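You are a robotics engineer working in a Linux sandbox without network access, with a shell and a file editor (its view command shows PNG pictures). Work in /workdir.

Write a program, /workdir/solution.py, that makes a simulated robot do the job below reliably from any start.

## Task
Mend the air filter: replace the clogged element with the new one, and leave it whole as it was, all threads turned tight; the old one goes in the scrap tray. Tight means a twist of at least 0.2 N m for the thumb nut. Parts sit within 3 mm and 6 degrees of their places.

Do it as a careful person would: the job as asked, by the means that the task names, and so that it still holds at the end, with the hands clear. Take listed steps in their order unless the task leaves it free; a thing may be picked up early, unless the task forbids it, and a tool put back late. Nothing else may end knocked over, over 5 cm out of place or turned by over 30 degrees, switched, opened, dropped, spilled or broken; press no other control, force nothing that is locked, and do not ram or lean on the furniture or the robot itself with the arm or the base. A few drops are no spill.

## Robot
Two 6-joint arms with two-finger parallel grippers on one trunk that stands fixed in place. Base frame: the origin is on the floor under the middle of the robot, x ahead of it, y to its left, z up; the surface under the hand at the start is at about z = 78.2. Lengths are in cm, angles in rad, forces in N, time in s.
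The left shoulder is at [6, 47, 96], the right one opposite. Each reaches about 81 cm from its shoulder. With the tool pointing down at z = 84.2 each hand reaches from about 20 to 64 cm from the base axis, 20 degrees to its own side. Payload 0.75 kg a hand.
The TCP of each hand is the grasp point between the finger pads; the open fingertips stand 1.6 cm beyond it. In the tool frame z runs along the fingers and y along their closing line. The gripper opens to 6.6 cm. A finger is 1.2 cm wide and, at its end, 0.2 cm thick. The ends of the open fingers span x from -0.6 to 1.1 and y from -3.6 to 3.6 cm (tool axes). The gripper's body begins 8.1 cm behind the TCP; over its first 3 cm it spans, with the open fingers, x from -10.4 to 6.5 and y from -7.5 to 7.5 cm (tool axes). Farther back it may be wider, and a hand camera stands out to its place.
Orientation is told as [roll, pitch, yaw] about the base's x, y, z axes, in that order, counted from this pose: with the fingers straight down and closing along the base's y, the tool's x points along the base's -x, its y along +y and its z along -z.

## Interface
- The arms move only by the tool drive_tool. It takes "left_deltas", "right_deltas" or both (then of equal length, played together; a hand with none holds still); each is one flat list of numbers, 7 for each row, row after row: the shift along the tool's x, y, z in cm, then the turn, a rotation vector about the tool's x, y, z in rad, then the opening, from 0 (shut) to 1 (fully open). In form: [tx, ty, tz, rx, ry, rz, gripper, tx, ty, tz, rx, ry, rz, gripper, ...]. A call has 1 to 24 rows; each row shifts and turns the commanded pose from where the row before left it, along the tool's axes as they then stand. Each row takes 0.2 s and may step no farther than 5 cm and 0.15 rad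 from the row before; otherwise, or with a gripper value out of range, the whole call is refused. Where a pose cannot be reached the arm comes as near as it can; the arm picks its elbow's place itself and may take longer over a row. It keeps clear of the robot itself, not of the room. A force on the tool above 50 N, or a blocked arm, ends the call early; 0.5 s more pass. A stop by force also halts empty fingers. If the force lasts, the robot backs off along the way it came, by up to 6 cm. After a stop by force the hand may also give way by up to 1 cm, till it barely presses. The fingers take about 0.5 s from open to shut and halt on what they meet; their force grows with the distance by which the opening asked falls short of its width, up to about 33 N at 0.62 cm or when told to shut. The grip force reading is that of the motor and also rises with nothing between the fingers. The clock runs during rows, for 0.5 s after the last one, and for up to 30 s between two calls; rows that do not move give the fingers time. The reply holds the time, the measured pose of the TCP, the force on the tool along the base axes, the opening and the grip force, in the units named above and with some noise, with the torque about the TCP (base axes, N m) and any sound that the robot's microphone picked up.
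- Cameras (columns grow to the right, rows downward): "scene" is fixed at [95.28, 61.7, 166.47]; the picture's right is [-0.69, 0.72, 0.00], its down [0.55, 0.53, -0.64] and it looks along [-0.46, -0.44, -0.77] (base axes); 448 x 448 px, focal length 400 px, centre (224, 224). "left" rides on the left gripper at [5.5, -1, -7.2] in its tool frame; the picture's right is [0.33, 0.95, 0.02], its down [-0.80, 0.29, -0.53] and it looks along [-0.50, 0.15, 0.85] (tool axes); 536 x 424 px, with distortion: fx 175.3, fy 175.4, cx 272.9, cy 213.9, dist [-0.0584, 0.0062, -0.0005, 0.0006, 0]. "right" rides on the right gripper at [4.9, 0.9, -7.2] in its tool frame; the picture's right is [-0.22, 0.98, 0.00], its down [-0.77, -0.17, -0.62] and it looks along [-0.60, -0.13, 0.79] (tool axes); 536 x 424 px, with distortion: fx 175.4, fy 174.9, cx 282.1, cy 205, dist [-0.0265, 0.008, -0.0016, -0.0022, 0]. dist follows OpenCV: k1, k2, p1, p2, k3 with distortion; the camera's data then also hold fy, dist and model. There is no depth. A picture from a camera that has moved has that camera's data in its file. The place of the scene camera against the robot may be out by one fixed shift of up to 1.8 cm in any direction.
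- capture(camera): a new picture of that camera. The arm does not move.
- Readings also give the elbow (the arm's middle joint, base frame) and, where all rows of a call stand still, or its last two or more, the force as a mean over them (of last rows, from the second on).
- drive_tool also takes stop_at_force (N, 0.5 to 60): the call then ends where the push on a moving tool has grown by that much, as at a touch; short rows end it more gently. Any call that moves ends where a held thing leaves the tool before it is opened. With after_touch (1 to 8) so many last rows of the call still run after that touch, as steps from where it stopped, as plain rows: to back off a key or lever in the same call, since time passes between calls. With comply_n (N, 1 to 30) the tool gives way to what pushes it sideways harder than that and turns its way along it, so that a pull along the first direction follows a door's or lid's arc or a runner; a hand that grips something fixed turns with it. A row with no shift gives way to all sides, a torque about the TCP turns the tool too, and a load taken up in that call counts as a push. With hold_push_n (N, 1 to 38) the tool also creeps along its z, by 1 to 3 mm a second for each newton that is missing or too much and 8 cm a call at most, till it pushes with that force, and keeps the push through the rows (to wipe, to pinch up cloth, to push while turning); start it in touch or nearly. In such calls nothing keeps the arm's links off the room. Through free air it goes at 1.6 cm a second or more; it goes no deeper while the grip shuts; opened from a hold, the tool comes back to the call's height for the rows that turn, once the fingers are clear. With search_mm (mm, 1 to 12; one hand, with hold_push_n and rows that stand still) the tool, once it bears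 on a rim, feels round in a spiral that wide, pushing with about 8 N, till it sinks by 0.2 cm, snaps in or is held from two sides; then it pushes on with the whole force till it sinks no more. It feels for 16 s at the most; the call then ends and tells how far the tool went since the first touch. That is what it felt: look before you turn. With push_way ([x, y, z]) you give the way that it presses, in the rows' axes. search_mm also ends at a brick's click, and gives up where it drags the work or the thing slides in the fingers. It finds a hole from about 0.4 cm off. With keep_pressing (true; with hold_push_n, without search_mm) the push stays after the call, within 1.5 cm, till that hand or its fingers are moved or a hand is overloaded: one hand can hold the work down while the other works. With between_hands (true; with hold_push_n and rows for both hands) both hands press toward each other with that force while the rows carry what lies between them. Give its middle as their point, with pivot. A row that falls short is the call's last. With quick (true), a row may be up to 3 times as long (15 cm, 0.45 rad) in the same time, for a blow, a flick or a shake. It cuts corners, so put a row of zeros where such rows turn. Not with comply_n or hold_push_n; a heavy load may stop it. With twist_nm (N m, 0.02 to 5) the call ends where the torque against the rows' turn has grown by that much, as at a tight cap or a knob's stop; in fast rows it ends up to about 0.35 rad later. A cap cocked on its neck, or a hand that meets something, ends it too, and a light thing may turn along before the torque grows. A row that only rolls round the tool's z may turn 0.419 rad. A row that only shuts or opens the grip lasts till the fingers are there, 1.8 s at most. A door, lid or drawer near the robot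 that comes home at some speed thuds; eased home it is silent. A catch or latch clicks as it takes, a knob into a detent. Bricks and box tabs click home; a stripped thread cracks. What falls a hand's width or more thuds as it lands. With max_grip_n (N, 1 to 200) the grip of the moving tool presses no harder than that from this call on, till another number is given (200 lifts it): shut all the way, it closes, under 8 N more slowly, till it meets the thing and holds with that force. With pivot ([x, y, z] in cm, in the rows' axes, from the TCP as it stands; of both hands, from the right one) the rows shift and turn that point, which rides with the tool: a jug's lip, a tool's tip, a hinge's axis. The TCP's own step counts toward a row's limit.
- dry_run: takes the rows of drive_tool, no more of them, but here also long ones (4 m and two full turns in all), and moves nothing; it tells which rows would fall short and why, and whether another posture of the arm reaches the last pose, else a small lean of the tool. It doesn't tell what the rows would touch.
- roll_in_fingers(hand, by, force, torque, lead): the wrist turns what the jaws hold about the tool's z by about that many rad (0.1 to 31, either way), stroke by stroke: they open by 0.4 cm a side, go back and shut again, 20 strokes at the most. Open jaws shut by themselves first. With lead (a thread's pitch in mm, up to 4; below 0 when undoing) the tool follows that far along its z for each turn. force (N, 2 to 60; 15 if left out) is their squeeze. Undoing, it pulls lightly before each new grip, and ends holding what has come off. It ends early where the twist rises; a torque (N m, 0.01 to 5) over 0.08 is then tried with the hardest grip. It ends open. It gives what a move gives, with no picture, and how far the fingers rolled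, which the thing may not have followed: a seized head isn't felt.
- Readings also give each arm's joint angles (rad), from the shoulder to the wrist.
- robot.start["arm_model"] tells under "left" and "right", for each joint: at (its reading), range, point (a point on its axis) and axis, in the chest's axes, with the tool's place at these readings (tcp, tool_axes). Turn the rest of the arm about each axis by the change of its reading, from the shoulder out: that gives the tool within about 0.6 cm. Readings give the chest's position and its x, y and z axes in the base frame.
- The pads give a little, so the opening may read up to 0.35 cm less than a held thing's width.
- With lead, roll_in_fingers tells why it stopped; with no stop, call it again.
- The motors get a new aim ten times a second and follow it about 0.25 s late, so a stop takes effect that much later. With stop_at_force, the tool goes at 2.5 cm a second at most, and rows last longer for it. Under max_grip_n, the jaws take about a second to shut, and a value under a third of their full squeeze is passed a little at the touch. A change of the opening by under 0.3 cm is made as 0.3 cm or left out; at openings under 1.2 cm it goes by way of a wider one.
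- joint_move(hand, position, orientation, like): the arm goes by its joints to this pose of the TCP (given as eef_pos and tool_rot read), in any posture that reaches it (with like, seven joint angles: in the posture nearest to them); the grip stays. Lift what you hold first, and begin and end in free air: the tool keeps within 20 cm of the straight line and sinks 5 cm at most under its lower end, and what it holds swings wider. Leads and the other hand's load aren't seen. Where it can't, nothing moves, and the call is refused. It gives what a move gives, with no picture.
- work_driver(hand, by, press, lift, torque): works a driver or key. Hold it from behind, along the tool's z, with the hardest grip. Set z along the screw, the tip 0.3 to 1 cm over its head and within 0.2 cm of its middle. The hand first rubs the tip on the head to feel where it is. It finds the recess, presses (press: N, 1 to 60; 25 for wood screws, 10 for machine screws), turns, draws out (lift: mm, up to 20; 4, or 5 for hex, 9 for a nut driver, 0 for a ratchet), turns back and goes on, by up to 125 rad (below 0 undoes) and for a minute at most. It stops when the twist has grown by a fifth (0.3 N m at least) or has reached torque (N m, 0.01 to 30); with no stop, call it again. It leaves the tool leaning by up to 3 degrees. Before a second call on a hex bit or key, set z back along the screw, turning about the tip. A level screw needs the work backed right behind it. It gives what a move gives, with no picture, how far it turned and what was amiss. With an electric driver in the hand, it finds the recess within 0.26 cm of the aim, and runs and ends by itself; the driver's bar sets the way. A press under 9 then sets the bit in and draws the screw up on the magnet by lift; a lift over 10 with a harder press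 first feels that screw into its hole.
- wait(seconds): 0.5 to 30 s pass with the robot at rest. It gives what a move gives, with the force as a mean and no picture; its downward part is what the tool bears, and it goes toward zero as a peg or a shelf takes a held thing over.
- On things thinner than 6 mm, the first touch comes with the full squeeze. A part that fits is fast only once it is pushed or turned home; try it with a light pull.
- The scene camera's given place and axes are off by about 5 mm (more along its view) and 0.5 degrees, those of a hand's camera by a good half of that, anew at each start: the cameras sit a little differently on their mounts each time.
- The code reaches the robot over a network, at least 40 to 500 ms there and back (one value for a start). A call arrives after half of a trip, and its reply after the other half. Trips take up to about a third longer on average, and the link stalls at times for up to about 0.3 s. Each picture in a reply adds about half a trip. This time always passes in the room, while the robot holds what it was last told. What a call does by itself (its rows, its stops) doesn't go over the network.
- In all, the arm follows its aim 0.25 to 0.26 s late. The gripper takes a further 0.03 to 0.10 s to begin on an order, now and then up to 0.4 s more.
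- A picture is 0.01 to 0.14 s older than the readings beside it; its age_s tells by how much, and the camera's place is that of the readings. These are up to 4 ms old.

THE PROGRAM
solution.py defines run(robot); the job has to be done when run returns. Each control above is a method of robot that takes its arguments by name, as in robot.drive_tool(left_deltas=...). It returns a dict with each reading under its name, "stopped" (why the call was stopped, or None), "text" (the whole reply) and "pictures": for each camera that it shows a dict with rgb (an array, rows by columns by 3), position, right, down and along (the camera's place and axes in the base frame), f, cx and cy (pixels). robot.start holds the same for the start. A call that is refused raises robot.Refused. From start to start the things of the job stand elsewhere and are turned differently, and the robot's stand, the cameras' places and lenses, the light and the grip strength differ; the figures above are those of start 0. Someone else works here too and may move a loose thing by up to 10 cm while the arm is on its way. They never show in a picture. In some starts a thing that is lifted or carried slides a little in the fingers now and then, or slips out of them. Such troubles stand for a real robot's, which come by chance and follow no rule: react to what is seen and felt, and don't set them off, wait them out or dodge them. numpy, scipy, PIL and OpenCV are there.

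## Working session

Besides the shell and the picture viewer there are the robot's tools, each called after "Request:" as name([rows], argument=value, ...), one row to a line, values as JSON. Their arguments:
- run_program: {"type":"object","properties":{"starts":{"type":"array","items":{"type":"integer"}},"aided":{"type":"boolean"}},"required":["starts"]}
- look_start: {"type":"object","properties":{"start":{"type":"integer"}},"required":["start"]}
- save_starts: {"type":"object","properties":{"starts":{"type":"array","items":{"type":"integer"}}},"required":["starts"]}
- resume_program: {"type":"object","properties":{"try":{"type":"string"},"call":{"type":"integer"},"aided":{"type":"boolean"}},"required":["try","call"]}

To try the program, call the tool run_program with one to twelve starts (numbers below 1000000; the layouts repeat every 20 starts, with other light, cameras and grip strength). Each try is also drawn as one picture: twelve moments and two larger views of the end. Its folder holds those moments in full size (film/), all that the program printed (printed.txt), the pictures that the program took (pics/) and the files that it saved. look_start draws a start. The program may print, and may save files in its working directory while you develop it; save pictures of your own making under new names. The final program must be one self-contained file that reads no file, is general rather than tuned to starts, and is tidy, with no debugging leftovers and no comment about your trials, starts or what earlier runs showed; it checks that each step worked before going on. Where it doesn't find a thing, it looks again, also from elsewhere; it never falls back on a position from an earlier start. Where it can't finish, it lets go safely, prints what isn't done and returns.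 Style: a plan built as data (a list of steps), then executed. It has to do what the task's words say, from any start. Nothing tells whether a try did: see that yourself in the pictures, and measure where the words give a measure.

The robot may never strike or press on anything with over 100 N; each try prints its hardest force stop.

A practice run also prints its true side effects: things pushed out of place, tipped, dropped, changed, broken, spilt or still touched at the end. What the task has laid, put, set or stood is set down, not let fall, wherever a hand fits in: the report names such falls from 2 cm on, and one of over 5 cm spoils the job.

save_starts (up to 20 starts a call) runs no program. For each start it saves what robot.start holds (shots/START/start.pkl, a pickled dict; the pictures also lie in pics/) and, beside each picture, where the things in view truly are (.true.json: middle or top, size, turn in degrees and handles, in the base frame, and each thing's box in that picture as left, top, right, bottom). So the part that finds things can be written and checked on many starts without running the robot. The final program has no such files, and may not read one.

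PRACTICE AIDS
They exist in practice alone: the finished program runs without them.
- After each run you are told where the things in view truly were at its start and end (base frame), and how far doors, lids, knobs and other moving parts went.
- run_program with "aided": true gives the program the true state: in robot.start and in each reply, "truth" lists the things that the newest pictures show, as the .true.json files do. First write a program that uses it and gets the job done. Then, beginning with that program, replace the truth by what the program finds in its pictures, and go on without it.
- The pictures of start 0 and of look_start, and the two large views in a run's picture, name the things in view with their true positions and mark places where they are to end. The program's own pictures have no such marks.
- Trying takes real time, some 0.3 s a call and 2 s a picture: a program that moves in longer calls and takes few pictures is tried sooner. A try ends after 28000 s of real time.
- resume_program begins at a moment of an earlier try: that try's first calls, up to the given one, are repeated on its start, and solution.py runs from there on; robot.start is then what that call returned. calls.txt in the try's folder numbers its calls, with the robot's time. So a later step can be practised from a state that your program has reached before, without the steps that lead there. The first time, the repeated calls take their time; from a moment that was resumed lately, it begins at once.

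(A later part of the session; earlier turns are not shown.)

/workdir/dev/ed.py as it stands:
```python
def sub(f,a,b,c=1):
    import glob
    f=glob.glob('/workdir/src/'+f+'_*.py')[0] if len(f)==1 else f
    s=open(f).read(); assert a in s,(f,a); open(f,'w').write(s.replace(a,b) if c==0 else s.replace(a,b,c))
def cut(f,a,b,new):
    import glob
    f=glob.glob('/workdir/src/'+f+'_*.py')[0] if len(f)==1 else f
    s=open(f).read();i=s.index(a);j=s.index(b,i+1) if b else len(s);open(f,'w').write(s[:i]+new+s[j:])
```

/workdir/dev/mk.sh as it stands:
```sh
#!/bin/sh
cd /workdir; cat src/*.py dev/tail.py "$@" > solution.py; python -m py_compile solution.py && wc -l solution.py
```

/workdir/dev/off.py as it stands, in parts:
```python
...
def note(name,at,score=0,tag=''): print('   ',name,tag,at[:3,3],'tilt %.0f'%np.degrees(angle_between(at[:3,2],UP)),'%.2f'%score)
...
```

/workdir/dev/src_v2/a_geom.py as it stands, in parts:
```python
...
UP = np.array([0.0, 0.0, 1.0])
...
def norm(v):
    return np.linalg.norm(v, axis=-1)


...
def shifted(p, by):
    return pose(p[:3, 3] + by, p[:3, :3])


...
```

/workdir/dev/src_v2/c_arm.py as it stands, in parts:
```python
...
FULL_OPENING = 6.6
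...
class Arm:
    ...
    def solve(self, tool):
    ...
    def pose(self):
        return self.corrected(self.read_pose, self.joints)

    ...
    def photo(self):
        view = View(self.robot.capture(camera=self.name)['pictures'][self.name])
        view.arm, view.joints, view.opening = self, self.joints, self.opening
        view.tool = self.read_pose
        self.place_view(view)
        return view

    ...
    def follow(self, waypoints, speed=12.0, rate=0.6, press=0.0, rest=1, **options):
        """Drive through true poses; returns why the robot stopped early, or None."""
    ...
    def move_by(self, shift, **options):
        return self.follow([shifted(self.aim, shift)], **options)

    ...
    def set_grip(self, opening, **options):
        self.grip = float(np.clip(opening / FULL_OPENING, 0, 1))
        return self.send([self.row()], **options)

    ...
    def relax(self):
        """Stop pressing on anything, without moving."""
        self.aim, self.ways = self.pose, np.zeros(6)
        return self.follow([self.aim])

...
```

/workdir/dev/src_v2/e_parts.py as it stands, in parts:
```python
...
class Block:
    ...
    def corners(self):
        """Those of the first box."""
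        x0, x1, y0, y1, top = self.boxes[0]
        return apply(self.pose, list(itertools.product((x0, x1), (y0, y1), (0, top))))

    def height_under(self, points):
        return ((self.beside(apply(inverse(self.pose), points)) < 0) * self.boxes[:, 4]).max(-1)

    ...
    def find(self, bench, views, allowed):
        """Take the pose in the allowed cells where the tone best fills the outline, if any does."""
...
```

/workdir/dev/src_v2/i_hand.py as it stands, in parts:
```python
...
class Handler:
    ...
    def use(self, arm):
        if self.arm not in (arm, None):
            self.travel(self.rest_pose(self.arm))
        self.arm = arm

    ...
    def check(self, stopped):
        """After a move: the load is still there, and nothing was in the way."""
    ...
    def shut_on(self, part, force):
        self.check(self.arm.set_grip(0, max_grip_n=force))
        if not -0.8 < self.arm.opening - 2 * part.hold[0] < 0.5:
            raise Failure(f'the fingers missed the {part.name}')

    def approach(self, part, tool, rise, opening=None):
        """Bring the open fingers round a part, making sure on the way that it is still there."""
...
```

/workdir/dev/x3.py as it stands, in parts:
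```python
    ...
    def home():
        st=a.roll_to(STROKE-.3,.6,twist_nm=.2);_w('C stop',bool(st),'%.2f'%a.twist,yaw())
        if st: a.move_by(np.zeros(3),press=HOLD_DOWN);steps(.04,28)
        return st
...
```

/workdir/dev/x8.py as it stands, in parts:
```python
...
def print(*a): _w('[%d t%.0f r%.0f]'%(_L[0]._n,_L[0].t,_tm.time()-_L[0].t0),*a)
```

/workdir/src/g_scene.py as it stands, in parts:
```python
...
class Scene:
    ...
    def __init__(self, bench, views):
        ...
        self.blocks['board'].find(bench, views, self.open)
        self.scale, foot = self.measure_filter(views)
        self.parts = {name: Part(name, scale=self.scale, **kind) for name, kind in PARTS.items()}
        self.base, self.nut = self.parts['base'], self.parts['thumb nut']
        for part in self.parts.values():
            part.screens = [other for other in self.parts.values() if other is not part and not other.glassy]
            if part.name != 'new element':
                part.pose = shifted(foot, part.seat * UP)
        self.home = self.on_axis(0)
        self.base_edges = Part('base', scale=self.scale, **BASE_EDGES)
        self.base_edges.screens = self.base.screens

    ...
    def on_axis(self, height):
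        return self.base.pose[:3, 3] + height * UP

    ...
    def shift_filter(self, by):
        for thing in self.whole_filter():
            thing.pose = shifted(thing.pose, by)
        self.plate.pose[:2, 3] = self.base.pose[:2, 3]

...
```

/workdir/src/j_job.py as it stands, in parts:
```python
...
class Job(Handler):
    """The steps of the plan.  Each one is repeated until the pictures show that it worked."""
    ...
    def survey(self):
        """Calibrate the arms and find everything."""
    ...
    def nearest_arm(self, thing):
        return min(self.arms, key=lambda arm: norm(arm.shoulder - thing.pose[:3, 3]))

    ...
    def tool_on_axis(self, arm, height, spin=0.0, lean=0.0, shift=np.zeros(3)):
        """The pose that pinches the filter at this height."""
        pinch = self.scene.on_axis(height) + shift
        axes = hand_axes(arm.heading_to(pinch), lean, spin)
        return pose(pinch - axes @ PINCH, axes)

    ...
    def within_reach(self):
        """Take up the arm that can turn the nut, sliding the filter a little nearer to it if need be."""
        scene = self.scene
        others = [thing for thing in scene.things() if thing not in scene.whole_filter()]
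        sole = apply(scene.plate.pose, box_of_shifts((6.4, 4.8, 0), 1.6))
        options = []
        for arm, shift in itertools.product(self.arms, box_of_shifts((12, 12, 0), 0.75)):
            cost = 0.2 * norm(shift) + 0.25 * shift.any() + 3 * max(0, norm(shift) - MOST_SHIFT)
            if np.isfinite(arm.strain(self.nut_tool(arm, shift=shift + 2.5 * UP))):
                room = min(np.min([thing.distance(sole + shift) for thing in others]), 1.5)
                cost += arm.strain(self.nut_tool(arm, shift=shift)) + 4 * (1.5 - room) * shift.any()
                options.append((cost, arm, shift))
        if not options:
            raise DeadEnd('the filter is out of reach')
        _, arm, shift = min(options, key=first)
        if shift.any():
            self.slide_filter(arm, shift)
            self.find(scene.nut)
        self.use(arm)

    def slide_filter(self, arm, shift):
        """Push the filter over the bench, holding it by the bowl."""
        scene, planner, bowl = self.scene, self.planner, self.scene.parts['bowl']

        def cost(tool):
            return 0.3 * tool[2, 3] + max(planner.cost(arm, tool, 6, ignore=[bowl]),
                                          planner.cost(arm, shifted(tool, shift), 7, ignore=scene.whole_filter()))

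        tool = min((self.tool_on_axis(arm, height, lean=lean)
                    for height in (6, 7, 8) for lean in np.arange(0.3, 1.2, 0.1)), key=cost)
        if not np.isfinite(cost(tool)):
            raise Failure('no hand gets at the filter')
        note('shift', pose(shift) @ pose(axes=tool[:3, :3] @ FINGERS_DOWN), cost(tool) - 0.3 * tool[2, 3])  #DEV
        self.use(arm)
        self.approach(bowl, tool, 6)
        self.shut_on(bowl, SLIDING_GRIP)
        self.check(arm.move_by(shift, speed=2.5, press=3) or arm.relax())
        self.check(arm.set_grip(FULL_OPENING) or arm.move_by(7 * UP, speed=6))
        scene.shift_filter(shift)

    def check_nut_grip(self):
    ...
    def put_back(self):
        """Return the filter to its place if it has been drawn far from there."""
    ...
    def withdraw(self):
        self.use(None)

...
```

Request:
run_program(starts=[117,113,122], aided=true)

```text
start 117: the program ran to its end; ended at 1132 s after 1015 calls; force stops 0; side effects: none; picture: runs/040_start117/film.png
truly, at the start (base frame, cm): air filter base middle [44.6, -3.4, 84.8], turned -48.0 degrees; new element middle [42.2, 20.3, 81.5], turned -14.0 degrees; element retainer middle [44.6, -3.4, 88.5], turned -48.0 degrees; filter bowl middle [44.6, -3.4, 86.2], turned -48.0 degrees; thumb nut middle [44.6, -3.4, 90.7], turned -68.0 degrees; clogged element middle [44.6, -3.4, 85.1], turned -48.0 degrees; scrap top [35.5, -28.3, 78.9], turned -93.0 degrees; scrap tray middle [35.5, -28.3, 80.0], turned -93.0 degrees; spares board middle [47.7, 13.4, 79.0], turned -101.0 degrees; airbrush needle stop middle [60.7, -38.5, 79.1], turned to 0.0 degrees (shut 0.0, open 360.0); airbrush middle [59.9, -45.0, 79.4], turned -86.0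 degrees
truly, at the end (base frame, cm): air filter base middle [44.5, -3.5, 84.8], turned -48.0 degrees; new element middle [42.2, 20.3, 81.5], turned -14.0 degrees; element retainer middle [44.5, -3.5, 88.5], turned -18.0 degrees; filter bowl middle [44.5, -3.4, 86.2], turned -49.0 degrees; thumb nut middle [44.5, -3.5, 90.7], turned -68.0 degrees; clogged element middle [44.5, -3.6, 85.1], turned -54.0 degrees; scrap top [35.5, -28.3, 78.9], turned -93.0 degrees; spares board middle [47.7, 13.4, 79.0], turned -101.0 degrees; scrap tray middle [35.5, -28.3, 80.0], turned -93.0 degrees; air filter leaflet middle [42.9, 46.7, 91.1], turned -91.0 degrees; air hose middle [69.1, 0.9, 79.4]; used cotton swab middle [66.0, 10.4, 78.7], turned -88.0 degrees; sponge middle [80.5, -0.4, 80.1]; paper towel middle [77.0, -21.5, 78.7], its own corners [[73.8, -9.8, 79.0], [68.5, -29.9, 79.1], [80.1, -33.1, 79.0], [85.3, -13.1, 79.5]], 100% lying open; airbrush needle stop middle [60.7, -38.5, 79.1], turned to 0.0 degrees (shut 0.0, open 360.0)
truly, parts that move: airbrush needle stop turns from 0 (shut) to 360 (open) degrees: 0 at the start, 0 to 0 on the way, 0 at the end
C far [44.6, -3.4] -48.0 nut -20.0
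C near [44.6, -3.4] -48.0 nut -20.0
Traceback (most recent call last):
  File "solution.py", line 2076, in run
    try: _run(_L[0])
         ~~~~^^^^^^^
  File "solution.py", line 2089, in _run
    j.within_reach();st('near');sc.home=far;j.put_back();st('back');j.withdraw()
                                            ~~~~~~~~~~^^
  File "solution.py", line 1986, in put_back
    self.insist(scene.nut, attempt, in_place)
    ~~~~~~~~~~~^^^^^^^^^^^^^^^^^^^^^^^^^^^^^^
  File "solution.py", line 1678, in insist
    raise DeadEnd(f'too many tries with the {part.name}')
<run_path>.DeadEnd: too many tries with the thumb nut

start 113: the program ran to its end; ended at 200 s after 134 calls; force stops 0; side effects: none; picture: runs/040_start113/film.png
truly, at the start (base frame, cm): air filter base middle [44.3, 3.3, 84.7], turned -112.0 degrees; new element middle [47.6, 24.3, 82.1], turned -74.0 degrees; element retainer middle [44.3, 3.3, 88.2], turned -112.0 degrees; filter bowl middle [44.3, 3.3, 86.0], turned -112.0 degrees; thumb nut middle [44.3, 3.3, 90.5], turned -56.0 degrees; clogged element middle [44.3, 3.3, 85.0], turned -112.0 degrees; scrap top [40.6, -27.2, 79.1], turned -94.0 degrees; scrap tray middle [40.6, -27.2, 80.2], turned -94.0 degrees; spares board middle [47.4, 22.1, 79.2], turned -79.0 degrees; airbrush needle stop middle [61.9, -31.7, 79.3], turned to 0.0 degrees (shut 0.0, open 360.0)
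truly, at the end (base frame, cm): air filter base middle [48.7, 0.7, 84.7], turned -101.0 degrees; new element middle [47.5, 20.6, 82.1], turned -74.0 degrees; element retainer middle [48.7, 0.8, 88.2], turned -101.0 degrees; filter bowl middle [48.7, 0.7, 86.0], turned -113.0 degrees; thumb nut middle [48.7, 0.7, 90.5], turned -45.0 degrees; clogged element middle [48.7, 0.8, 85.0], turned -101.0 degrees; scrap top [40.6, -27.2, 79.1], turned -94.0 degrees; scrap tray middle [40.6, -27.2, 80.2], turned -94.0 degrees; air filter leaflet middle [49.9, 53.2, 92.2], turned -93.0 degrees; spares board middle [47.4, 22.1, 79.2], turned -79.0 degrees
truly, parts that move: airbrush needle stop turns from 0 (shut) to 360 (open) degrees: 0 at the start, 0 to 0 on the way, 0 at the end; airbrush air button slides from 0 (shut) to 2 (open) mm: -0 at the start, -0 to -0 on the way, -0 at the end
C far [48.1, 0.2] -101.0 nut 56.0
C near [45.5, 4.3] -103.0 nut 56.0
C back [48.7, 0.7] -101.0 nut 56.0

start 122: the program ran to its end; ended at 195 s after 149 calls; force stops 0; side effects: none; picture: runs/040_start122/film.png
truly, at the start (base frame, cm): air filter base middle [42.3, 2.9, 83.7], turned -104.0 degrees; new element middle [41.7, 21.7, 81.0], turned -153.0 degrees; element retainer middle [42.3, 2.9, 87.3], turned -104.0 degrees; filter bowl middle [42.3, 2.9, 85.0], turned -104.0 degrees; thumb nut middle [42.3, 2.9, 89.4], turned -104.0 degrees; clogged element middle [42.3, 2.9, 84.0], turned -104.0 degrees; scrap top [44.9, -18.4, 77.9], turned -98.0 degrees; scrap tray middle [44.9, -18.4, 79.0], turned -98.0 degrees; spares board middle [40.1, 19.7, 78.0], turned -89.0 degrees; air filter leaflet middle [41.4, 50.5, 91.0], turned -81.0 degrees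; airbrush needle stop middle [60.7, -32.1, 78.1], turned to 0.0 degrees (shut 0.0, open 360.0); used cotton swab middle [62.8, 17.1, 77.7], turned -84.0 degrees
truly, at the end (base frame, cm): air filter base middle [48.1, 0.3, 83.7], turned -107.0 degrees; new element middle [41.7, 21.7, 81.0], turned -153.0 degrees; element retainer middle [48.2, 0.3, 87.3], turned -108.0 degrees; filter bowl middle [48.1, 0.3, 85.0], turned -107.0 degrees; thumb nut middle [48.1, 0.3, 89.4], turned -107.0 degrees; clogged element middle [48.2, 0.3, 84.0], turned -108.0 degrees; scrap top [44.9, -18.4, 77.9], turned -98.0 degrees; air filter leaflet middle [41.4, 50.5, 91.0], turned -81.0 degrees; spares board middle [40.1, 19.7, 78.0], turned -89.0 degrees; scrap tray middle [44.9, -18.4, 79.0], turned -98.0 degrees
truly, parts that move: airbrush needle stop turns from 0 (shut) to 360 (open) degrees: 0 at the start, 0 to 0 on the way, 0 at the end
C far [47.5, -0.2] -106.0 nut 0.0
C near [44.4, 3.7] -107.0 nut 0.0
C back [48.1, 0.3] -107.0 nut 0.0
```

```bash
cd /workdir && cat > dev/sl.py <<'EOF'
import pickle,numpy as np,sys,re
def load(d):
    f=open(d+'/log.pkl','rb')
    while True:
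        try: yield pickle.load(f)
        except EOFError: return
for d in sys.argv[2:]:
    ls=[l for l in open('runs/'+d+'/notes.txt') if re.match(r' +\d+ shift ',l)][:int(sys.argv[1])]
    L=[(n,name,kw,{k:v for k,v in r.items() if k!='pictures'}) for n,name,kw,r in load('runs/'+d)]
    for l in ls:
        n0=int(l.split()[0]);print(d,l.strip()[:60])
        for i,(n,name,kw,r) in enumerate(L):
            if n>n0 and kw.get('max_grip_n'):
                for n,name,kw,r in L[i:i+3]:
                    h='left' if 'left_deltas' in kw else 'right'
                    print('  ',n,r[h+'_eef_pos'],r[h+'_ft_force'],r[h+'_gripper_width'],r[h+'_gripper_force'],(r['stopped'] or '')[:60])
                break
EOF
python dev/sl.py 3 040_start117 040_start113; grep -l " shift " runs/*_start17/notes.txt runs/*_start37/notes.txt runs/*_start57/notes.txt runs/*_start77/notes.txt; grep -h -B3 -A4 " shift " runs/*_start77/notes.txt runs/*_start57/notes.txt | grep "filter\|shift" | cut -c1-140 | tail -12
```

```text
040_start117 73 shift  [4.4  2.29 0.  ] tilt 23 0.04
   79 [43.89, -2.35, 86.87] [0.3, 0.6, 2.2] 5.47 22.3 
   80 [47.4, 0.78, 87.78] [-11.6, -9.9, 11.1] 5.43 18.5 
   81 [47.33, 0.7, 87.8] [-5.3, -5.1, 2.6] 5.43 18.5 
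040_start117 113 shift  [-1.5  -2.25  0.  ] tilt 23 0.04
   124 [43.84, -2.36, 86.55] [-0.1, -1.1, 1.2] 5.4 21.3 
   125 [42.39, -3.59, 87.34] [9.8, 15.0, -1.0] 5.4 21.0 
   126 [42.43, -3.48, 87.38] [5.7, 6.1, -3.0] 5.4 21.1 
040_start117 158 shift  [4.42 2.31 0.  ] tilt 23 0.04
   165 [43.79, -2.33, 86.75] [-0.3, -0.4, 2.1] 5.43 22.0 
   166 [47.35, 0.69, 87.76] [-11.7, -11.0, 10.7] 5.43 19.0 
   167 [47.32, 0.68, 87.77] [2.2, 3.5, 2.8] 5.43 19.8 
040_start113 73 shift  [ 4.86 -2.78  0.  ] tilt 23 0.00
   84 [44.02, 3.47, 86.79] [-1.3, 0.2, 1.7] 5.21 19.4 
   85 [47.96, 0.21, 86.79] [-13.0, 11.6, 4.3] 5.21 19.0 
   86 [47.95, 0.2, 86.81] [-0.8, -0.6, 3.2] 5.21 20.0 
040_start113 94 shift  [-2.25  5.25  0.  ] tilt 23 0.00
   101 [47.79, 0.33, 86.97] [-1.4, 0.7, 3.1] 5.21 20.0 
   102 [45.02, 4.62, 86.97] [7.5, -11.7, 0.0] 5.21 19.9 
   103 [45.01, 4.6, 86.98] [-0.6, -0.4, -0.7] 5.21 19.9 
040_start113 111 shift  [ 3.73 -3.71  0.  ] tilt 23 0.00
   123 [45.1, 4.4, 86.74] [0.4, 0.2, 1.9] 5.21 20.0 
   124 [48.47, 0.75, 86.74] [-13.6, 13.2, 6.2] 5.21 19.8 
   125 [48.45, 0.77, 86.75] [-0.7, 1.1, 2.0] 5.21 20.0 
runs/021_start37/notes.txt
runs/022_start37/notes.txt
runs/026_start57/notes.txt
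runs/027_start77/notes.txt
runs/028_start77/notes.txt
    73 filter 2 [44.62 -2.83 78.58] tilt 0 0.66 | true [44.6, -3.4] z0 78.5 tilt 0 yaw -48.0
    73 shift  [-1.5  -2.25  0.  ] tilt 23 0.04 
    76 filter 1 [44.61 -2.82 78.58] tilt 0 0.55 | true [44.6, -3.4] z0 78.5 tilt 0 yaw -48.0
    92 filter 2 [43.15 -4.38 78.58] tilt 0 0.64 | true [43.2, -5.0] z0 78.5 tilt 0 yaw -44.0
    95 filter 1 [43.18 -4.3  78.58] tilt 0 0.65 | true [43.2, -5.0] z0 78.5 tilt 0 yaw -44.0
    73 filter 2 [44.59 -2.81 78.59] tilt 0 0.66 | true [44.6, -3.4] z0 78.5 tilt 0 yaw -48.0
    73 shift  [-1.5  -2.25  0.  ] tilt 23 0.04 
    76 filter 1 [44.63 -2.81 78.59] tilt 0 0.63 | true [44.6, -3.4] z0 78.5 tilt 0 yaw -48.0
    90 filter 2 [43.09 -4.64 78.59] tilt 0 0.69 | true [43.1, -5.2] z0 78.5 tilt 0 yaw -48.0
C shift -20 -48.0 [43.1, -5.2, 84.8] bowl -48.0
    93 filter 1 [43.11 -4.65 78.59] tilt 0 0.65 | true [43.1, -5.2] z0 78.5 tilt 0 yaw -48.0
    106 filter 2 [43.07 -4.65 78.59] tilt 0 0.66 | true [43.1, -5.2] z0 78.5 tilt 0 yaw -48.0grep: runs/*_start17/notes.txt: No such file or directory
```

```bash
cd /workdir && sed -n 76,81p runs/040_start117/calls.txt; cat > dev/x11.py <<'EOF'
def _run(robot):
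    j=Job(robot);j.survey();sc=j.scene;j.find(sc.nut);T=robot.truth
    a=j.nearest_arm(sc.base);j.use(a);bowl=sc.parts['bowl']
    def st(k):
        a.photo();b=T['air filter base']
        _bi.print('C',k,b['centre'],'tilt',b['tilt'],b['yaw'],'hand z %.2f'%a.pose[2,3],a.reading[a.name+'_ft_force'])
    shift=np.r_[-1.5,2.25*a.side,0]
    for mode in (3,-3,'lift'):
        j.approach(bowl,j.tool_on_axis(a,6,lean=0.6),6);j.shut_on(bowl,24);st('shut')
        if mode=='lift':
            for k in range(3): a.move_by(0.6*UP,speed=2.5);st('up')
            a.move_by(-shift,speed=2.5);st('moved');a.move_by(-1.8*UP,speed=2.5);st('down')
        else:
            a.move_by(shift,speed=2.5,press=mode);st(mode)
        a.relax();a.set_grip(FULL_OPENING);a.move_by(7*UP,speed=6);st('open')
        sc.shift_filter((np.r_[T['air filter base']['centre']]-sc.on_axis(0))*[1,1,0]);j.find(sc.nut)
    j.withdraw()
EOF
sh dev/mk.sh dev/x11.py
```

```text
76 98.0 s capture
77 101.3 s drive_tool
78 102.5 s drive_tool
79 103.7 s drive_tool
80 106.5 s drive_tool
81 107.4 s drive_tool
2098 solution.py
```

Request:
run_program(starts=[117,112], aided=true)

```text
start 117: the program ran to its end; ended at 171 s after 146 calls; force stops 0; side effects: none; picture: runs/041_start117/film.png
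truly, at the start (base frame, cm): air filter base middle [44.6, -3.4, 84.8], turned -48.0 degrees; new element middle [42.2, 20.3, 81.5], turned -14.0 degrees; element retainer middle [44.6, -3.4, 88.5], turned -48.0 degrees; filter bowl middle [44.6, -3.4, 86.2], turned -48.0 degrees; thumb nut middle [44.6, -3.4, 90.7], turned -68.0 degrees; clogged element middle [44.6, -3.4, 85.1], turned -48.0 degrees; scrap top [35.5, -28.3, 78.9], turned -93.0 degrees; scrap tray middle [35.5, -28.3, 80.0], turned -93.0 degrees; spares board middle [47.7, 13.4, 79.0], turned -101.0 degrees; airbrush needle stop middle [60.7, -38.5, 79.1], turned to 0.0 degrees (shut 0.0, open 360.0); airbrush middle [59.9, -45.0, 79.4], turned -86.0 degrees
truly, at the end (base frame, cm): air filter base middle [43.9, -3.9, 84.8], turned -46.0 degrees; new element middle [42.2, 20.3, 81.5], turned -14.0 degrees; element retainer middle [43.8, -3.9, 88.5], turned -51.0 degrees; filter bowl middle [43.8, -3.9, 86.2], turned -47.0 degrees; thumb nut middle [43.9, -3.9, 90.7], turned -66.0 degrees; clogged element middle [43.8, -4.0, 85.1], turned -41.0 degrees; scrap top [35.5, -28.3, 78.9], turned -93.0 degrees; air filter leaflet middle [42.9, 46.7, 91.1], turned -91.0 degrees; scrap tray middle [35.5, -28.3, 80.0], turned -93.0 degrees
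truly, parts that move: airbrush needle stop turns from 0 (shut) to 360 (open) degrees: 0 at the start, 0 to 0 on the way, 0 at the end
C shut [44.6, -3.4, 84.8] tilt 0 -48.0 hand z 85.55 [1.1, 1.1, 4.4]
C 3 [43.4, -4.5, 85.5] tilt 11 -48.0 hand z 86.31 [8.7, 14.9, -1.7]
C open [44.4, -3.7, 84.8] tilt 0 -48.0 hand z 93.28 [0.0, 0.1, -3.8]
C shut [44.4, -3.7, 84.8] tilt 0 -48.0 hand z 85.61 [0.1, 1.6, 2.9]
C -3 [43.0, -4.7, 85.6] tilt 12 -44.0 hand z 86.40 [7.6, 13.8, -4.5]
C open [43.9, -3.7, 84.8] tilt 0 -44.0 hand z 93.28 [0.4, -0.5, -3.8]
C shut [43.9, -3.7, 84.8] tilt 0 -44.0 hand z 85.40 [-2.3, -1.7, 2.9]
C up [43.9, -3.7, 84.8] tilt 0 -44.0 hand z 85.51 [0.1, -0.5, -6.6]
C up [43.9, -3.8, 84.8] tilt 0 -44.0 hand z 85.53 [3.2, 2.5, -12.3]
C up [43.9, -3.8, 84.8] tilt 0 -45.0 hand z 85.59 [4.9, 4.2, -14.3]
C moved [45.4, -2.4, 85.9] tilt 18 -46.0 hand z 86.56 [-11.3, -17.2, 2.0]
C down [45.9, -1.9, 86.1] tilt 24 -46.0 hand z 86.65 [-6.3, -10.1, 13.8]
C open [43.9, -3.9, 84.8] tilt 0 -46.0 hand z 93.57 [0.2, -0.2, -3.8]

start 112: the program ran to its end; ended at 244 s after 146 calls; force stops 0; side effects: none; picture: runs/041_start112/film.png
truly, at the start (base frame, cm): air filter base middle [42.5, 1.5, 83.8], turned -117.0 degrees; new element middle [45.4, 30.2, 81.0], turned 35.0 degrees; element retainer middle [42.5, 1.5, 87.5], turned -117.0 degrees; filter bowl middle [42.5, 1.5, 85.2], turned -117.0 degrees; thumb nut middle [42.5, 1.5, 89.6], turned -117.0 degrees; clogged element middle [42.5, 1.5, 84.1], turned -117.0 degrees; scrap top [50.8, -15.1, 77.9], turned -80.0 degrees; spares board middle [43.3, 28.7, 78.0], turned -101.0 degrees; scrap tray middle [50.8, -15.1, 79.1], turned -80.0 degrees; used cotton swab middle [66.0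, 27.5, 77.7], turned -82.0 degrees
truly, at the end (base frame, cm): air filter base middle [40.9, 3.4, 83.8], turned -117.0 degrees; new element middle [45.4, 30.2, 81.0], turned 35.0 degrees; element retainer middle [40.9, 3.4, 87.5], turned -117.0 degrees; filter bowl middle [40.9, 3.4, 85.2], turned -117.0 degrees; thumb nut middle [40.9, 3.4, 89.6], turned -117.0 degrees; clogged element middle [40.9, 3.4, 84.1], turned -117.0 degrees; scrap top [50.8, -15.1, 77.9], turned -80.0 degrees; spares board middle [43.3, 28.7, 78.0], turned -101.0 degrees; air filter leaflet middle [47.8, 63.7, 91.4], turned -87.0 degrees
truly, parts that move: airbrush needle stop turns from 0 (shut) to 360 (open) degrees: 0 at the start, 0 to 0 on the way, 0 at the end; airbrush air button slides from 0 (shut) to 2 (open) mm: -0 at the start, -0 to -0 on the way, -0 at the end
C shut [42.5, 1.5, 83.8] tilt 0 -118.0 hand z 84.35 [-0.6, -0.4, 4.3]
C 3 [40.9, 3.4, 83.8] tilt 0 -118.0 hand z 84.37 [7.7, -10.5, -1.8]
C open [40.9, 3.4, 83.8] tilt 0 -118.0 hand z 91.35 [-0.1, -0.2, -3.6]
C shut [40.9, 3.3, 83.8] tilt 0 -118.0 hand z 84.37 [-0.3, 2.7, 4.8]
C -3 [39.3, 5.2, 83.8] tilt 0 -118.0 hand z 84.36 [7.2, -9.1, -6.7]
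C open [39.3, 5.2, 83.8] tilt 0 -118.0 hand z 91.38 [-0.1, -0.9, -3.6]
C shut [39.3, 5.3, 83.8] tilt 0 -118.0 hand z 84.49 [-1.6, 1.5, 3.9]
C up [39.3, 5.3, 83.8] tilt 0 -118.0 hand z 84.48 [3.1, -3.7, -8.9]
C up [39.1, 5.6, 83.8] tilt 0 -118.0 hand z 84.51 [3.0, -2.5, -12.8]
C up [38.9, 5.8, 83.8] tilt 0 -118.0 hand z 84.50 [2.3, -2.4, -15.8]
C moved [40.3, 4.0, 83.8] tilt 0 -118.0 hand z 84.54 [-6.2, 8.0, -10.3]
C down [40.8, 3.4, 83.8] tilt 0 -117.0 hand z 84.49 [-3.2, 4.5, 5.0]
C open [40.9, 3.4, 83.8] tilt 0 -117.0 hand z 91.40 [-0.2, -1.1, -3.4]
```

```bash
cd /workdir/dev && python - <<'EOF'
from ed import *
sub('j','''        self.check(arm.move_by(shift, speed=2.5, press=3) or arm.relax())
        self.check(arm.set_grip(FULL_OPENING) or arm.move_by(7 * UP, speed=6))
        scene.shift_filter(shift)
''','''        start, count = arm.pose, int(norm(shift) / 4) + 1
        for leg in scene.plate.along_diagonals(shift / count) * count:
            self.check(arm.move_by(leg, speed=2.5, press=3))
            note('filter', arm.photo().pose * 0 + arm.pose, arm.pose[2, 3] - start[2, 3], 'leg')  #DEV
            if arm.pose[2, 3] > start[2, 3] + 0.45:
                self.check(arm.move_by(-leg, speed=2.5, press=3))
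        self.check(arm.relax())
        scene.shift_filter((arm.pose - start)[:3, 3] * [1, 1, 0])
        self.check(arm.set_grip(FULL_OPENING) or arm.move_by(7 * UP, speed=6))
''')
sub('j','''"""Push the filter over the bench, holding it by the bowl."""''','''"""Push the filter over the bench, holding it by the bowl; where it tips instead, ease it down again."""''')
sub('e','''    def height_under(self''','''    def along_diagonals(self, shift):
        """The shift split into two along the diagonals, the ways in which it is hardest to tip."""
        diagonals = (self.corners()[[0, 2]] - self.pose[:3, 3]).T
        return list((diagonals * np.linalg.solve(diagonals[:2], shift[:2])).T)

    def height_under(self''')
EOF
cat > x10.py <<'EOF'
def _run(robot):
    j=Job(robot);j.survey();sc=j.scene;j.find(sc.nut);T=robot.truth
    def st(k):
        rel=(T['thumb nut']['yaw']-T['air filter base']['yaw']+180)%360-180
        _bi.print('C',k,T['air filter base']['centre'][:2],T['air filter base']['yaw'],'nut',rel)
    j.within_reach();st('first')
    far=np.r_[48,np.sign(sc.home[1])*0.5,sc.home[2]]
    j.slide_filter(j.nearest_arm(sc.base),far-sc.on_axis(0));j.find(sc.nut);st('far');sc.home=sc.on_axis(0)
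    j.within_reach();st('near');j.put_back();st('back');j.withdraw()
ATTEMPTS=4
EOF
cd .. && sh dev/mk.sh dev/x10.py
```

```text
2102 solution.py
```

Request:
run_program(starts=[117,124], aided=true)

```text
start 117: the program ran to its end; ended at 201 s after 167 calls; force stops 0; side effects: none; picture: runs/042_start117/film.png
truly, at the start (base frame, cm): air filter base middle [44.6, -3.4, 84.8], turned -48.0 degrees; new element middle [42.2, 20.3, 81.5], turned -14.0 degrees; element retainer middle [44.6, -3.4, 88.5], turned -48.0 degrees; filter bowl middle [44.6, -3.4, 86.2], turned -48.0 degrees; thumb nut middle [44.6, -3.4, 90.7], turned -68.0 degrees; clogged element middle [44.6, -3.4, 85.1], turned -48.0 degrees; scrap top [35.5, -28.3, 78.9], turned -93.0 degrees; scrap tray middle [35.5, -28.3, 80.0], turned -93.0 degrees; spares board middle [47.7, 13.4, 79.0], turned -101.0 degrees; airbrush needle stop middle [60.7, -38.5, 79.1], turned to 0.0 degrees (shut 0.0, open 360.0); airbrush middle [59.9, -45.0, 79.4], turned -86.0 degrees
truly, at the end (base frame, cm): air filter base middle [44.6, -3.4, 84.8], turned -48.0 degrees; new element middle [42.2, 20.3, 81.5], turned -14.0 degrees; element retainer middle [44.6, -3.4, 88.5], turned -40.0 degrees; filter bowl middle [44.7, -3.4, 86.2], turned -47.0 degrees; thumb nut middle [44.6, -3.4, 90.7], turned -68.0 degrees; clogged element middle [44.6, -3.4, 85.1], turned -47.0 degrees; scrap top [35.5, -28.3, 78.9], turned -93.0 degrees; air filter leaflet middle [42.9, 46.7, 91.1], turned -91.0 degrees; scrap tray middle [35.5, -28.3, 80.0], turned -93.0 degrees
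truly, parts that move: airbrush needle stop turns from 0 (shut) to 360 (open) degrees: 0 at the start, 0 to 0 on the way, 0 at the end
C first [44.6, -3.4] -48.0 nut -20.0
C far [44.6, -3.4] -48.0 nut -20.0
C near [44.6, -3.4] -48.0 nut -20.0
C back [44.6, -3.4] -48.0 nut -20.0

start 124: the program ran to its end; ended at 244 s after 167 calls; force stops 0; side effects: none; picture: runs/042_start124/film.png
truly, at the start (base frame, cm): air filter base middle [43.6, 1.6, 84.3], turned -127.0 degrees; new element middle [37.8, 23.5, 81.5], turned -38.0 degrees; element retainer middle [43.6, 1.6, 87.8], turned -127.0 degrees; filter bowl middle [43.6, 1.6, 85.6], turned -127.0 degrees; thumb nut middle [43.6, 1.6, 89.8], turned -127.0 degrees; clogged element middle [43.6, 1.6, 84.5], turned -127.0 degrees; scrap top [52.0, -17.4, 78.6], turned -101.0 degrees; scrap tray middle [52.0, -17.4, 79.7], turned -101.0 degrees; spares board middle [42.5, 24.0, 78.6], turned -43.0 degrees; airbrush needle stop middle [66.7, -27.9, 78.8], turned to 0.0 degrees (shut 0.0, open 360.0)
truly, at the end (base frame, cm): air filter base middle [45.9, -0.4, 84.3], turned -128.0 degrees; new element middle [37.8, 23.5, 81.5], turned -38.0 degrees; element retainer middle [45.8, -0.5, 87.8], turned -128.0 degrees; filter bowl middle [45.9, -0.4, 85.6], turned -128.0 degrees; thumb nut middle [45.9, -0.4, 89.8], turned -128.0 degrees; clogged element middle [45.9, -0.4, 84.5], turned -128.0 degrees; scrap top [52.0, -17.4, 78.6], turned -101.0 degrees; air filter leaflet middle [42.8, 56.3, 92.1], turned -81.0 degrees; spares board middle [42.5, 24.0, 78.6], turned -43.0 degrees
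truly, parts that move: airbrush needle stop turns from 0 (shut) to 360 (open) degrees: 0 at the start, 0 to 0 on the way, 0 at the end; airbrush air button slides from 0 (shut) to 2 (open) mm: -0 at the start, -0 to -0 on the way, -0 at the end
C first [42.2, 4.2] -126.0 nut 0.0
C far [46.4, -0.3] -128.0 nut 0.0
C near [43.5, -3.5] -130.0 nut 0.0
C back [45.9, -0.4] -128.0 nut 0.0
```

```bash
cd /workdir && grep -h " leg \| shift " runs/042_start1*/notes.txt | cut -c1-130
```

```text
    73 shift  [-1.5  -2.25  0.  ] tilt 23 0.05 
    82 filter leg [44.01 -3.38 86.63] tilt 156 0.11 | true [44.5, -3.5] z0 78.5 tilt 1 yaw -48.0
    84 filter leg [42.89 -4.45 87.24] tilt 155 0.73 | true [43.5, -4.4] z0 78.3 tilt 12 yaw -48.0
    94 shift  [3.42 2.34 0.  ] tilt 23 0.05 
    102 filter leg [44.56 -2.99 86.59] tilt 158 -0.03 | true [44.6, -3.4] z0 78.5 tilt 1 yaw -48.0
    104 filter leg [45.52 -2.07 87.12] tilt 158 0.50 | true [45.5, -2.6] z0 78.4 tilt 10 yaw -48.0
    107 filter leg [45.48 -2.18 86.92] tilt 158 0.30 | true [45.3, -2.8] z0 78.4 tilt 8 yaw -48.0
    109 filter leg [46.35 -1.32 87.24] tilt 158 0.62 | true [46.1, -2.0] z0 78.3 tilt 17 yaw -48.0
    143 shift  [-1.5  -2.25  0.  ] tilt 23 0.05 
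    154 filter leg [44.02 -3.39 86.55] tilt 156 0.19 | true [44.5, -3.6] z0 78.5 tilt 2 yaw -48.0
    156 filter leg [42.93 -4.46 87.16] tilt 155 0.80 | true [43.5, -4.5] z0 78.3 tilt 14 yaw -48.0
    74 shift  [-2.25  2.25  0.  ] tilt 23 0.00 
    82 filter leg [42.64  3.55 86.06] tilt 157 0.01 | true [42.8, 3.3] z0 78.2 tilt 0 yaw -128.0
    84 filter leg [42.09  4.33 86.05] tilt 157 -0.00 | true [42.2, 4.2] z0 78.2 tilt 0 yaw -126.0
    93 shift  [ 5.61 -3.44  0.  ] tilt 23 0.00 
    102 filter leg [42.78  2.92 85.88] tilt 158 -0.02 | true [42.9, 2.8] z0 78.2 tilt 0 yaw -126.0
    104 filter leg [43.8   1.87 85.84] tilt 158 -0.06 | true [43.9, 1.7] z0 78.2 tilt 0 yaw -128.0
    106 filter leg [45.02  0.62 85.83] tilt 158 -0.08 | true [45.1, 0.5] z0 78.2 tilt 0 yaw -126.0
    108 filter leg [46.32 -0.09 85.84] tilt 158 -0.07 | true [46.4, -0.3] z0 78.2 tilt 0 yaw -128.0
    117 shift  [-3.75 -3.    0.  ] tilt 23 0.00 
    128 filter leg [45.97 -1.27 86.  ] tilt 156 -0.01 | true [46.1, -0.7] z0 78.2 tilt 0 yaw -128.0
    130 filter leg [44.98 -2.47 86.  ] tilt 157 -0.01 | true [45.1, -1.9] z0 78.2 tilt 0 yaw -129.0
    132 filter leg [44.49 -3.01 86.  ] tilt 157 -0.01 | true [44.6, -2.4] z0 78.2 tilt 0 yaw -129.0
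    134 filter leg [43.4  -4.07 86.  ] tilt 156 -0.02 | true [43.5, -3.5] z0 78.2 tilt 0 yaw -130.0
    143 shift  [2.89 3.26 0.  ] tilt 23 0.00 
    151 filter leg [43.71 -3.58 86.07] tilt 157 -0.01 | true [43.8, -3.0] z0 78.2 tilt 0 yaw -130.0
    153 filter leg [44.42 -2.67 86.05] tilt 158 -0.03 | true [44.5, -2.1] z0 78.2 tilt 0 yaw -129.0
    155 filter leg [45.12 -1.76 86.05] tilt 158 -0.03 | true [45.2, -1.2] z0 78.2 tilt 0 yaw -129.0
    157 filter leg [45.81 -0.93 86.02] tilt 158 -0.06 | true [45.9, -0.4] z0 78.2 tilt 0 yaw -128.0
```

```bash
cd /workdir/dev && python - <<'EOF'
from ed import *
cut('e','    def along_diagonals(self','    def height_under(self','')
cut('j','        start, count = arm.pose, int(norm(shift) / 4) + 1','        self.check(arm.relax())\n        scene.shift_filter','''        start, aim = arm.pose, arm.aim
        for way in np.linspace(np.zeros(3), shift, int(norm(shift) / 0.8) + 2)[1:]:
            self.check(arm.follow([shifted(aim, way)], speed=2.5, press=3))
            note('filter', arm.photo().pose * 0 + arm.pose, arm.pose[2, 3] - start[2, 3], 'leg')  #DEV
            scene.filter_tips = arm.pose[2, 3] > start[2, 3] + 0.35
            if scene.filter_tips:
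                print('  the filter tips rather than slides')
                self.check(arm.follow([aim], speed=2.5, press=3))
                break
''')
sub('j','''cost = 0.2 * norm(shift) + 0.25 * shift.any() + 3''','''cost = 0.2 * norm(shift) + (0.25 + 9 * scene.filter_tips) * shift.any() + 3''')
sub('g','''        self.home = self.on_axis(0)
''','''        self.home, self.filter_tips = self.on_axis(0), False
''')
EOF
cd .. && sh dev/mk.sh dev/x10.py
```

```text
2100 solution.py
```

Request:
run_program(starts=[117,127], aided=true)

```text
start 117: the program ran to its end; ended at 178 s after 146 calls; force stops 0; side effects: none; picture: runs/043_start117/film.png
truly, at the start (base frame, cm): air filter base middle [44.6, -3.4, 84.8], turned -48.0 degrees; new element middle [42.2, 20.3, 81.5], turned -14.0 degrees; element retainer middle [44.6, -3.4, 88.5], turned -48.0 degrees; filter bowl middle [44.6, -3.4, 86.2], turned -48.0 degrees; thumb nut middle [44.6, -3.4, 90.7], turned -68.0 degrees; clogged element middle [44.6, -3.4, 85.1], turned -48.0 degrees; scrap top [35.5, -28.3, 78.9], turned -93.0 degrees; scrap tray middle [35.5, -28.3, 80.0], turned -93.0 degrees; spares board middle [47.7, 13.4, 79.0], turned -101.0 degrees; airbrush needle stop middle [60.7, -38.5, 79.1], turned to 0.0 degrees (shut 0.0, open 360.0); airbrush middle [59.9, -45.0, 79.4], turned -86.0 degrees
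truly, at the end (base frame, cm): air filter base middle [44.4, -3.7, 84.8], turned -48.0 degrees; new element middle [42.2, 20.3, 81.5], turned -14.0 degrees; element retainer middle [44.4, -3.7, 88.5], turned -48.0 degrees; filter bowl middle [44.4, -3.6, 86.2], turned -52.0 degrees; thumb nut middle [44.4, -3.7, 90.7], turned -68.0 degrees; clogged element middle [44.4, -3.7, 85.1], turned -48.0 degrees; scrap top [35.5, -28.3, 78.9], turned -93.0 degrees; air filter leaflet middle [42.9, 46.7, 91.1], turned -91.0 degrees; scrap tray middle [35.5, -28.3, 80.0], turned -93.0 degrees
truly, parts that move: airbrush needle stop turns from 0 (shut) to 360 (open) degrees: 0 at the start, 0 to 0 on the way, 0 at the end
86   the filter tips rather than slides
C first [44.6, -3.4] -48.0 nut -20.0
109   the filter tips rather than slides
C far [44.6, -3.4] -48.0 nut -20.0
135   the filter tips rather than slides
C near [44.4, -3.7] -48.0 nut -20.0
C back [44.4, -3.7] -48.0 nut -20.0

start 127: the program ran to its end; ended at 247 s after 197 calls; force stops 0; side effects: none; picture: runs/043_start127/film.png
truly, at the start (base frame, cm): air filter base middle [47.9, 5.2, 83.4], turned -78.0 degrees; new element middle [58.1, 25.4, 80.6], turned -155.0 degrees; element retainer middle [47.9, 5.2, 87.1], turned -78.0 degrees; filter bowl middle [47.9, 5.2, 84.8], turned -78.0 degrees; thumb nut middle [47.9, 5.2, 89.4], turned 27.0 degrees; clogged element middle [47.9, 5.2, 83.7], turned -78.0 degrees; scrap top [48.3, -22.5, 77.5], turned -100.0 degrees; scrap tray middle [48.3, -22.5, 78.6], turned -100.0 degrees
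truly, at the end (base frame, cm): air filter base middle [48.6, 2.3, 83.4], turned -82.0 degrees; new element middle [58.1, 25.4, 80.6], turned -155.0 degrees; element retainer middle [48.6, 2.4, 87.1], turned -83.0 degrees; filter bowl middle [48.6, 2.3, 84.8], turned -79.0 degrees; thumb nut middle [48.6, 2.3, 89.4], turned 23.0 degrees; clogged element middle [48.5, 2.4, 83.7], turned -83.0 degrees; scrap top [48.3, -22.5, 77.5], turned -100.0 degrees; scrap tray middle [48.3, -22.5, 78.6], turned -100.0 degrees
truly, parts that move: airbrush needle stop turns from 0 (shut) to 360 (open) degrees: 0 at the start, 0 to 0 on the way, 0 at the end; airbrush paint lever turns from 0 (shut) to 22 (open) degrees: -0 at the start, -0 to -0 on the way, -0 at the end; airbrush air button slides from 0 (shut) to 2 (open) mm: -0 at the start, -0 to -0 on the way, -0 at the end
C first [45.9, 7.1] -80.0 nut 105.0
C far [48.8, 2.0] -81.0 nut 105.0
C near [45.9, 5.2] -83.0 nut 105.0
C back [48.6, 2.3] -82.0 nut 105.0
```

```bash
cd /workdir && for d in runs/043_start1*; do echo $d; grep -h " leg \| shift " $d/notes.txt | sed -E 's/.*shift +(\[[^]]*\]).*/\n\1:/; s/.*tilt [0-9]+ (-?[0-9.]+) \|.*tilt ([0-9]+) .*/\1(\2deg)/' | tr '\n' ' '; echo; done
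```

```text
runs/043_start117
 [-1.5  -2.25  0.  ]: 0.05(0deg) 0.27(4deg) 0.54(8deg)  [3.39 2.32 0.  ]: -0.00(0deg) 0.17(4deg) 0.50(11deg)  [-1.5  -2.25  0.  ]: 0.05(1deg) 0.30(3deg) 0.49(6deg) 
runs/043_start127
 [-2.25  2.25  0.  ]: 0.05(0deg) 0.05(0deg) 0.06(0deg) 0.03(0deg)  [ 2.01 -6.54  0.  ]: -0.00(0deg) -0.00(0deg) -0.00(0deg) -0.01(0deg) -0.00(0deg) -0.00(0deg) 0.01(0deg) -0.00(0deg) -0.01(0deg)  [-3.    3.75  0.  ]: 0.01(0deg) 0.06(0deg) 0.05(0deg) 0.02(0deg) 0.04(0deg) 0.05(0deg) 0.03(0deg)  [ 2.89 -3.17  0.  ]: -0.02(0deg) -0.00(0deg) -0.01(0deg) -0.02(0deg) -0.02(0deg) -0.03(0deg) 
```

```bash
cd /workdir/dev && python - <<'EOF'
from ed import *
sub('j','''            scene.filter_tips = arm.pose[2, 3] > start[2, 3] + 0.35
            if scene.filter_tips:
''','''            if arm.pose[2, 3] > start[2, 3] + 0.28:
''')
sub('j','(0.25 + 9 * scene.filter_tips)','0.25')
sub('g','self.home, self.filter_tips = self.on_axis(0), False','self.home = self.on_axis(0)')
EOF
cd .. && python dev/final.py && cp solution.py dev/final_v3.py && md5sum solution.py && diff dev/final_v2.py solution.py | grep '^[<>]' | cut -c1-125 | grep -c . && sed -n '/def slide_filter/,/def stroke/p' solution.py
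```

```text
once ['run']
attrs never read set()
undefined {'trouble'}
2022 lines; long: []
[]
9b6d81b3f70e550f32f0c8bf764ccb20  solution.py
82
    def slide_filter(self, arm, shift):
        """Push the filter over the bench, holding it by the bowl; where it tips instead, ease it down again."""
        scene, planner, bowl = self.scene, self.planner, self.scene.parts['bowl']

        def cost(tool):
            return 0.3 * tool[2, 3] + max(planner.cost(arm, tool, 6, ignore=[bowl]),
                                          planner.cost(arm, shifted(tool, shift), 7, ignore=scene.whole_filter()))

        tool = min((self.tool_on_axis(arm, height, lean=lean)
                    for height in (6, 7, 8) for lean in np.arange(0.3, 1.2, 0.1)), key=cost)
        if not np.isfinite(cost(tool)):
            raise Failure('no hand gets at the filter')
        self.use(arm)
        self.approach(bowl, tool, 6)
        self.shut_on(bowl, SLIDING_GRIP)
        start, aim = arm.pose, arm.aim
        for way in np.linspace(np.zeros(3), shift, int(norm(shift) / 0.8) + 2)[1:]:
            self.check(arm.follow([shifted(aim, way)], speed=2.5, press=3))
            if arm.pose[2, 3] > start[2, 3] + 0.28:
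                print('  the filter tips rather than slides')
                self.check(arm.follow([aim], speed=2.5, press=3))
                break
        self.check(arm.relax())
        scene.shift_filter((arm.pose - start)[:3, 3] * [1, 1, 0])
        self.check(arm.set_grip(FULL_OPENING) or arm.move_by(7 * UP, speed=6))

    def check_nut_grip(self):
        if self.arm.opening < self.scene.nut.hold[0]:
            raise Failure('the fingers slid off the thumb nut')

    def stroke(self, way, press, twist):
```

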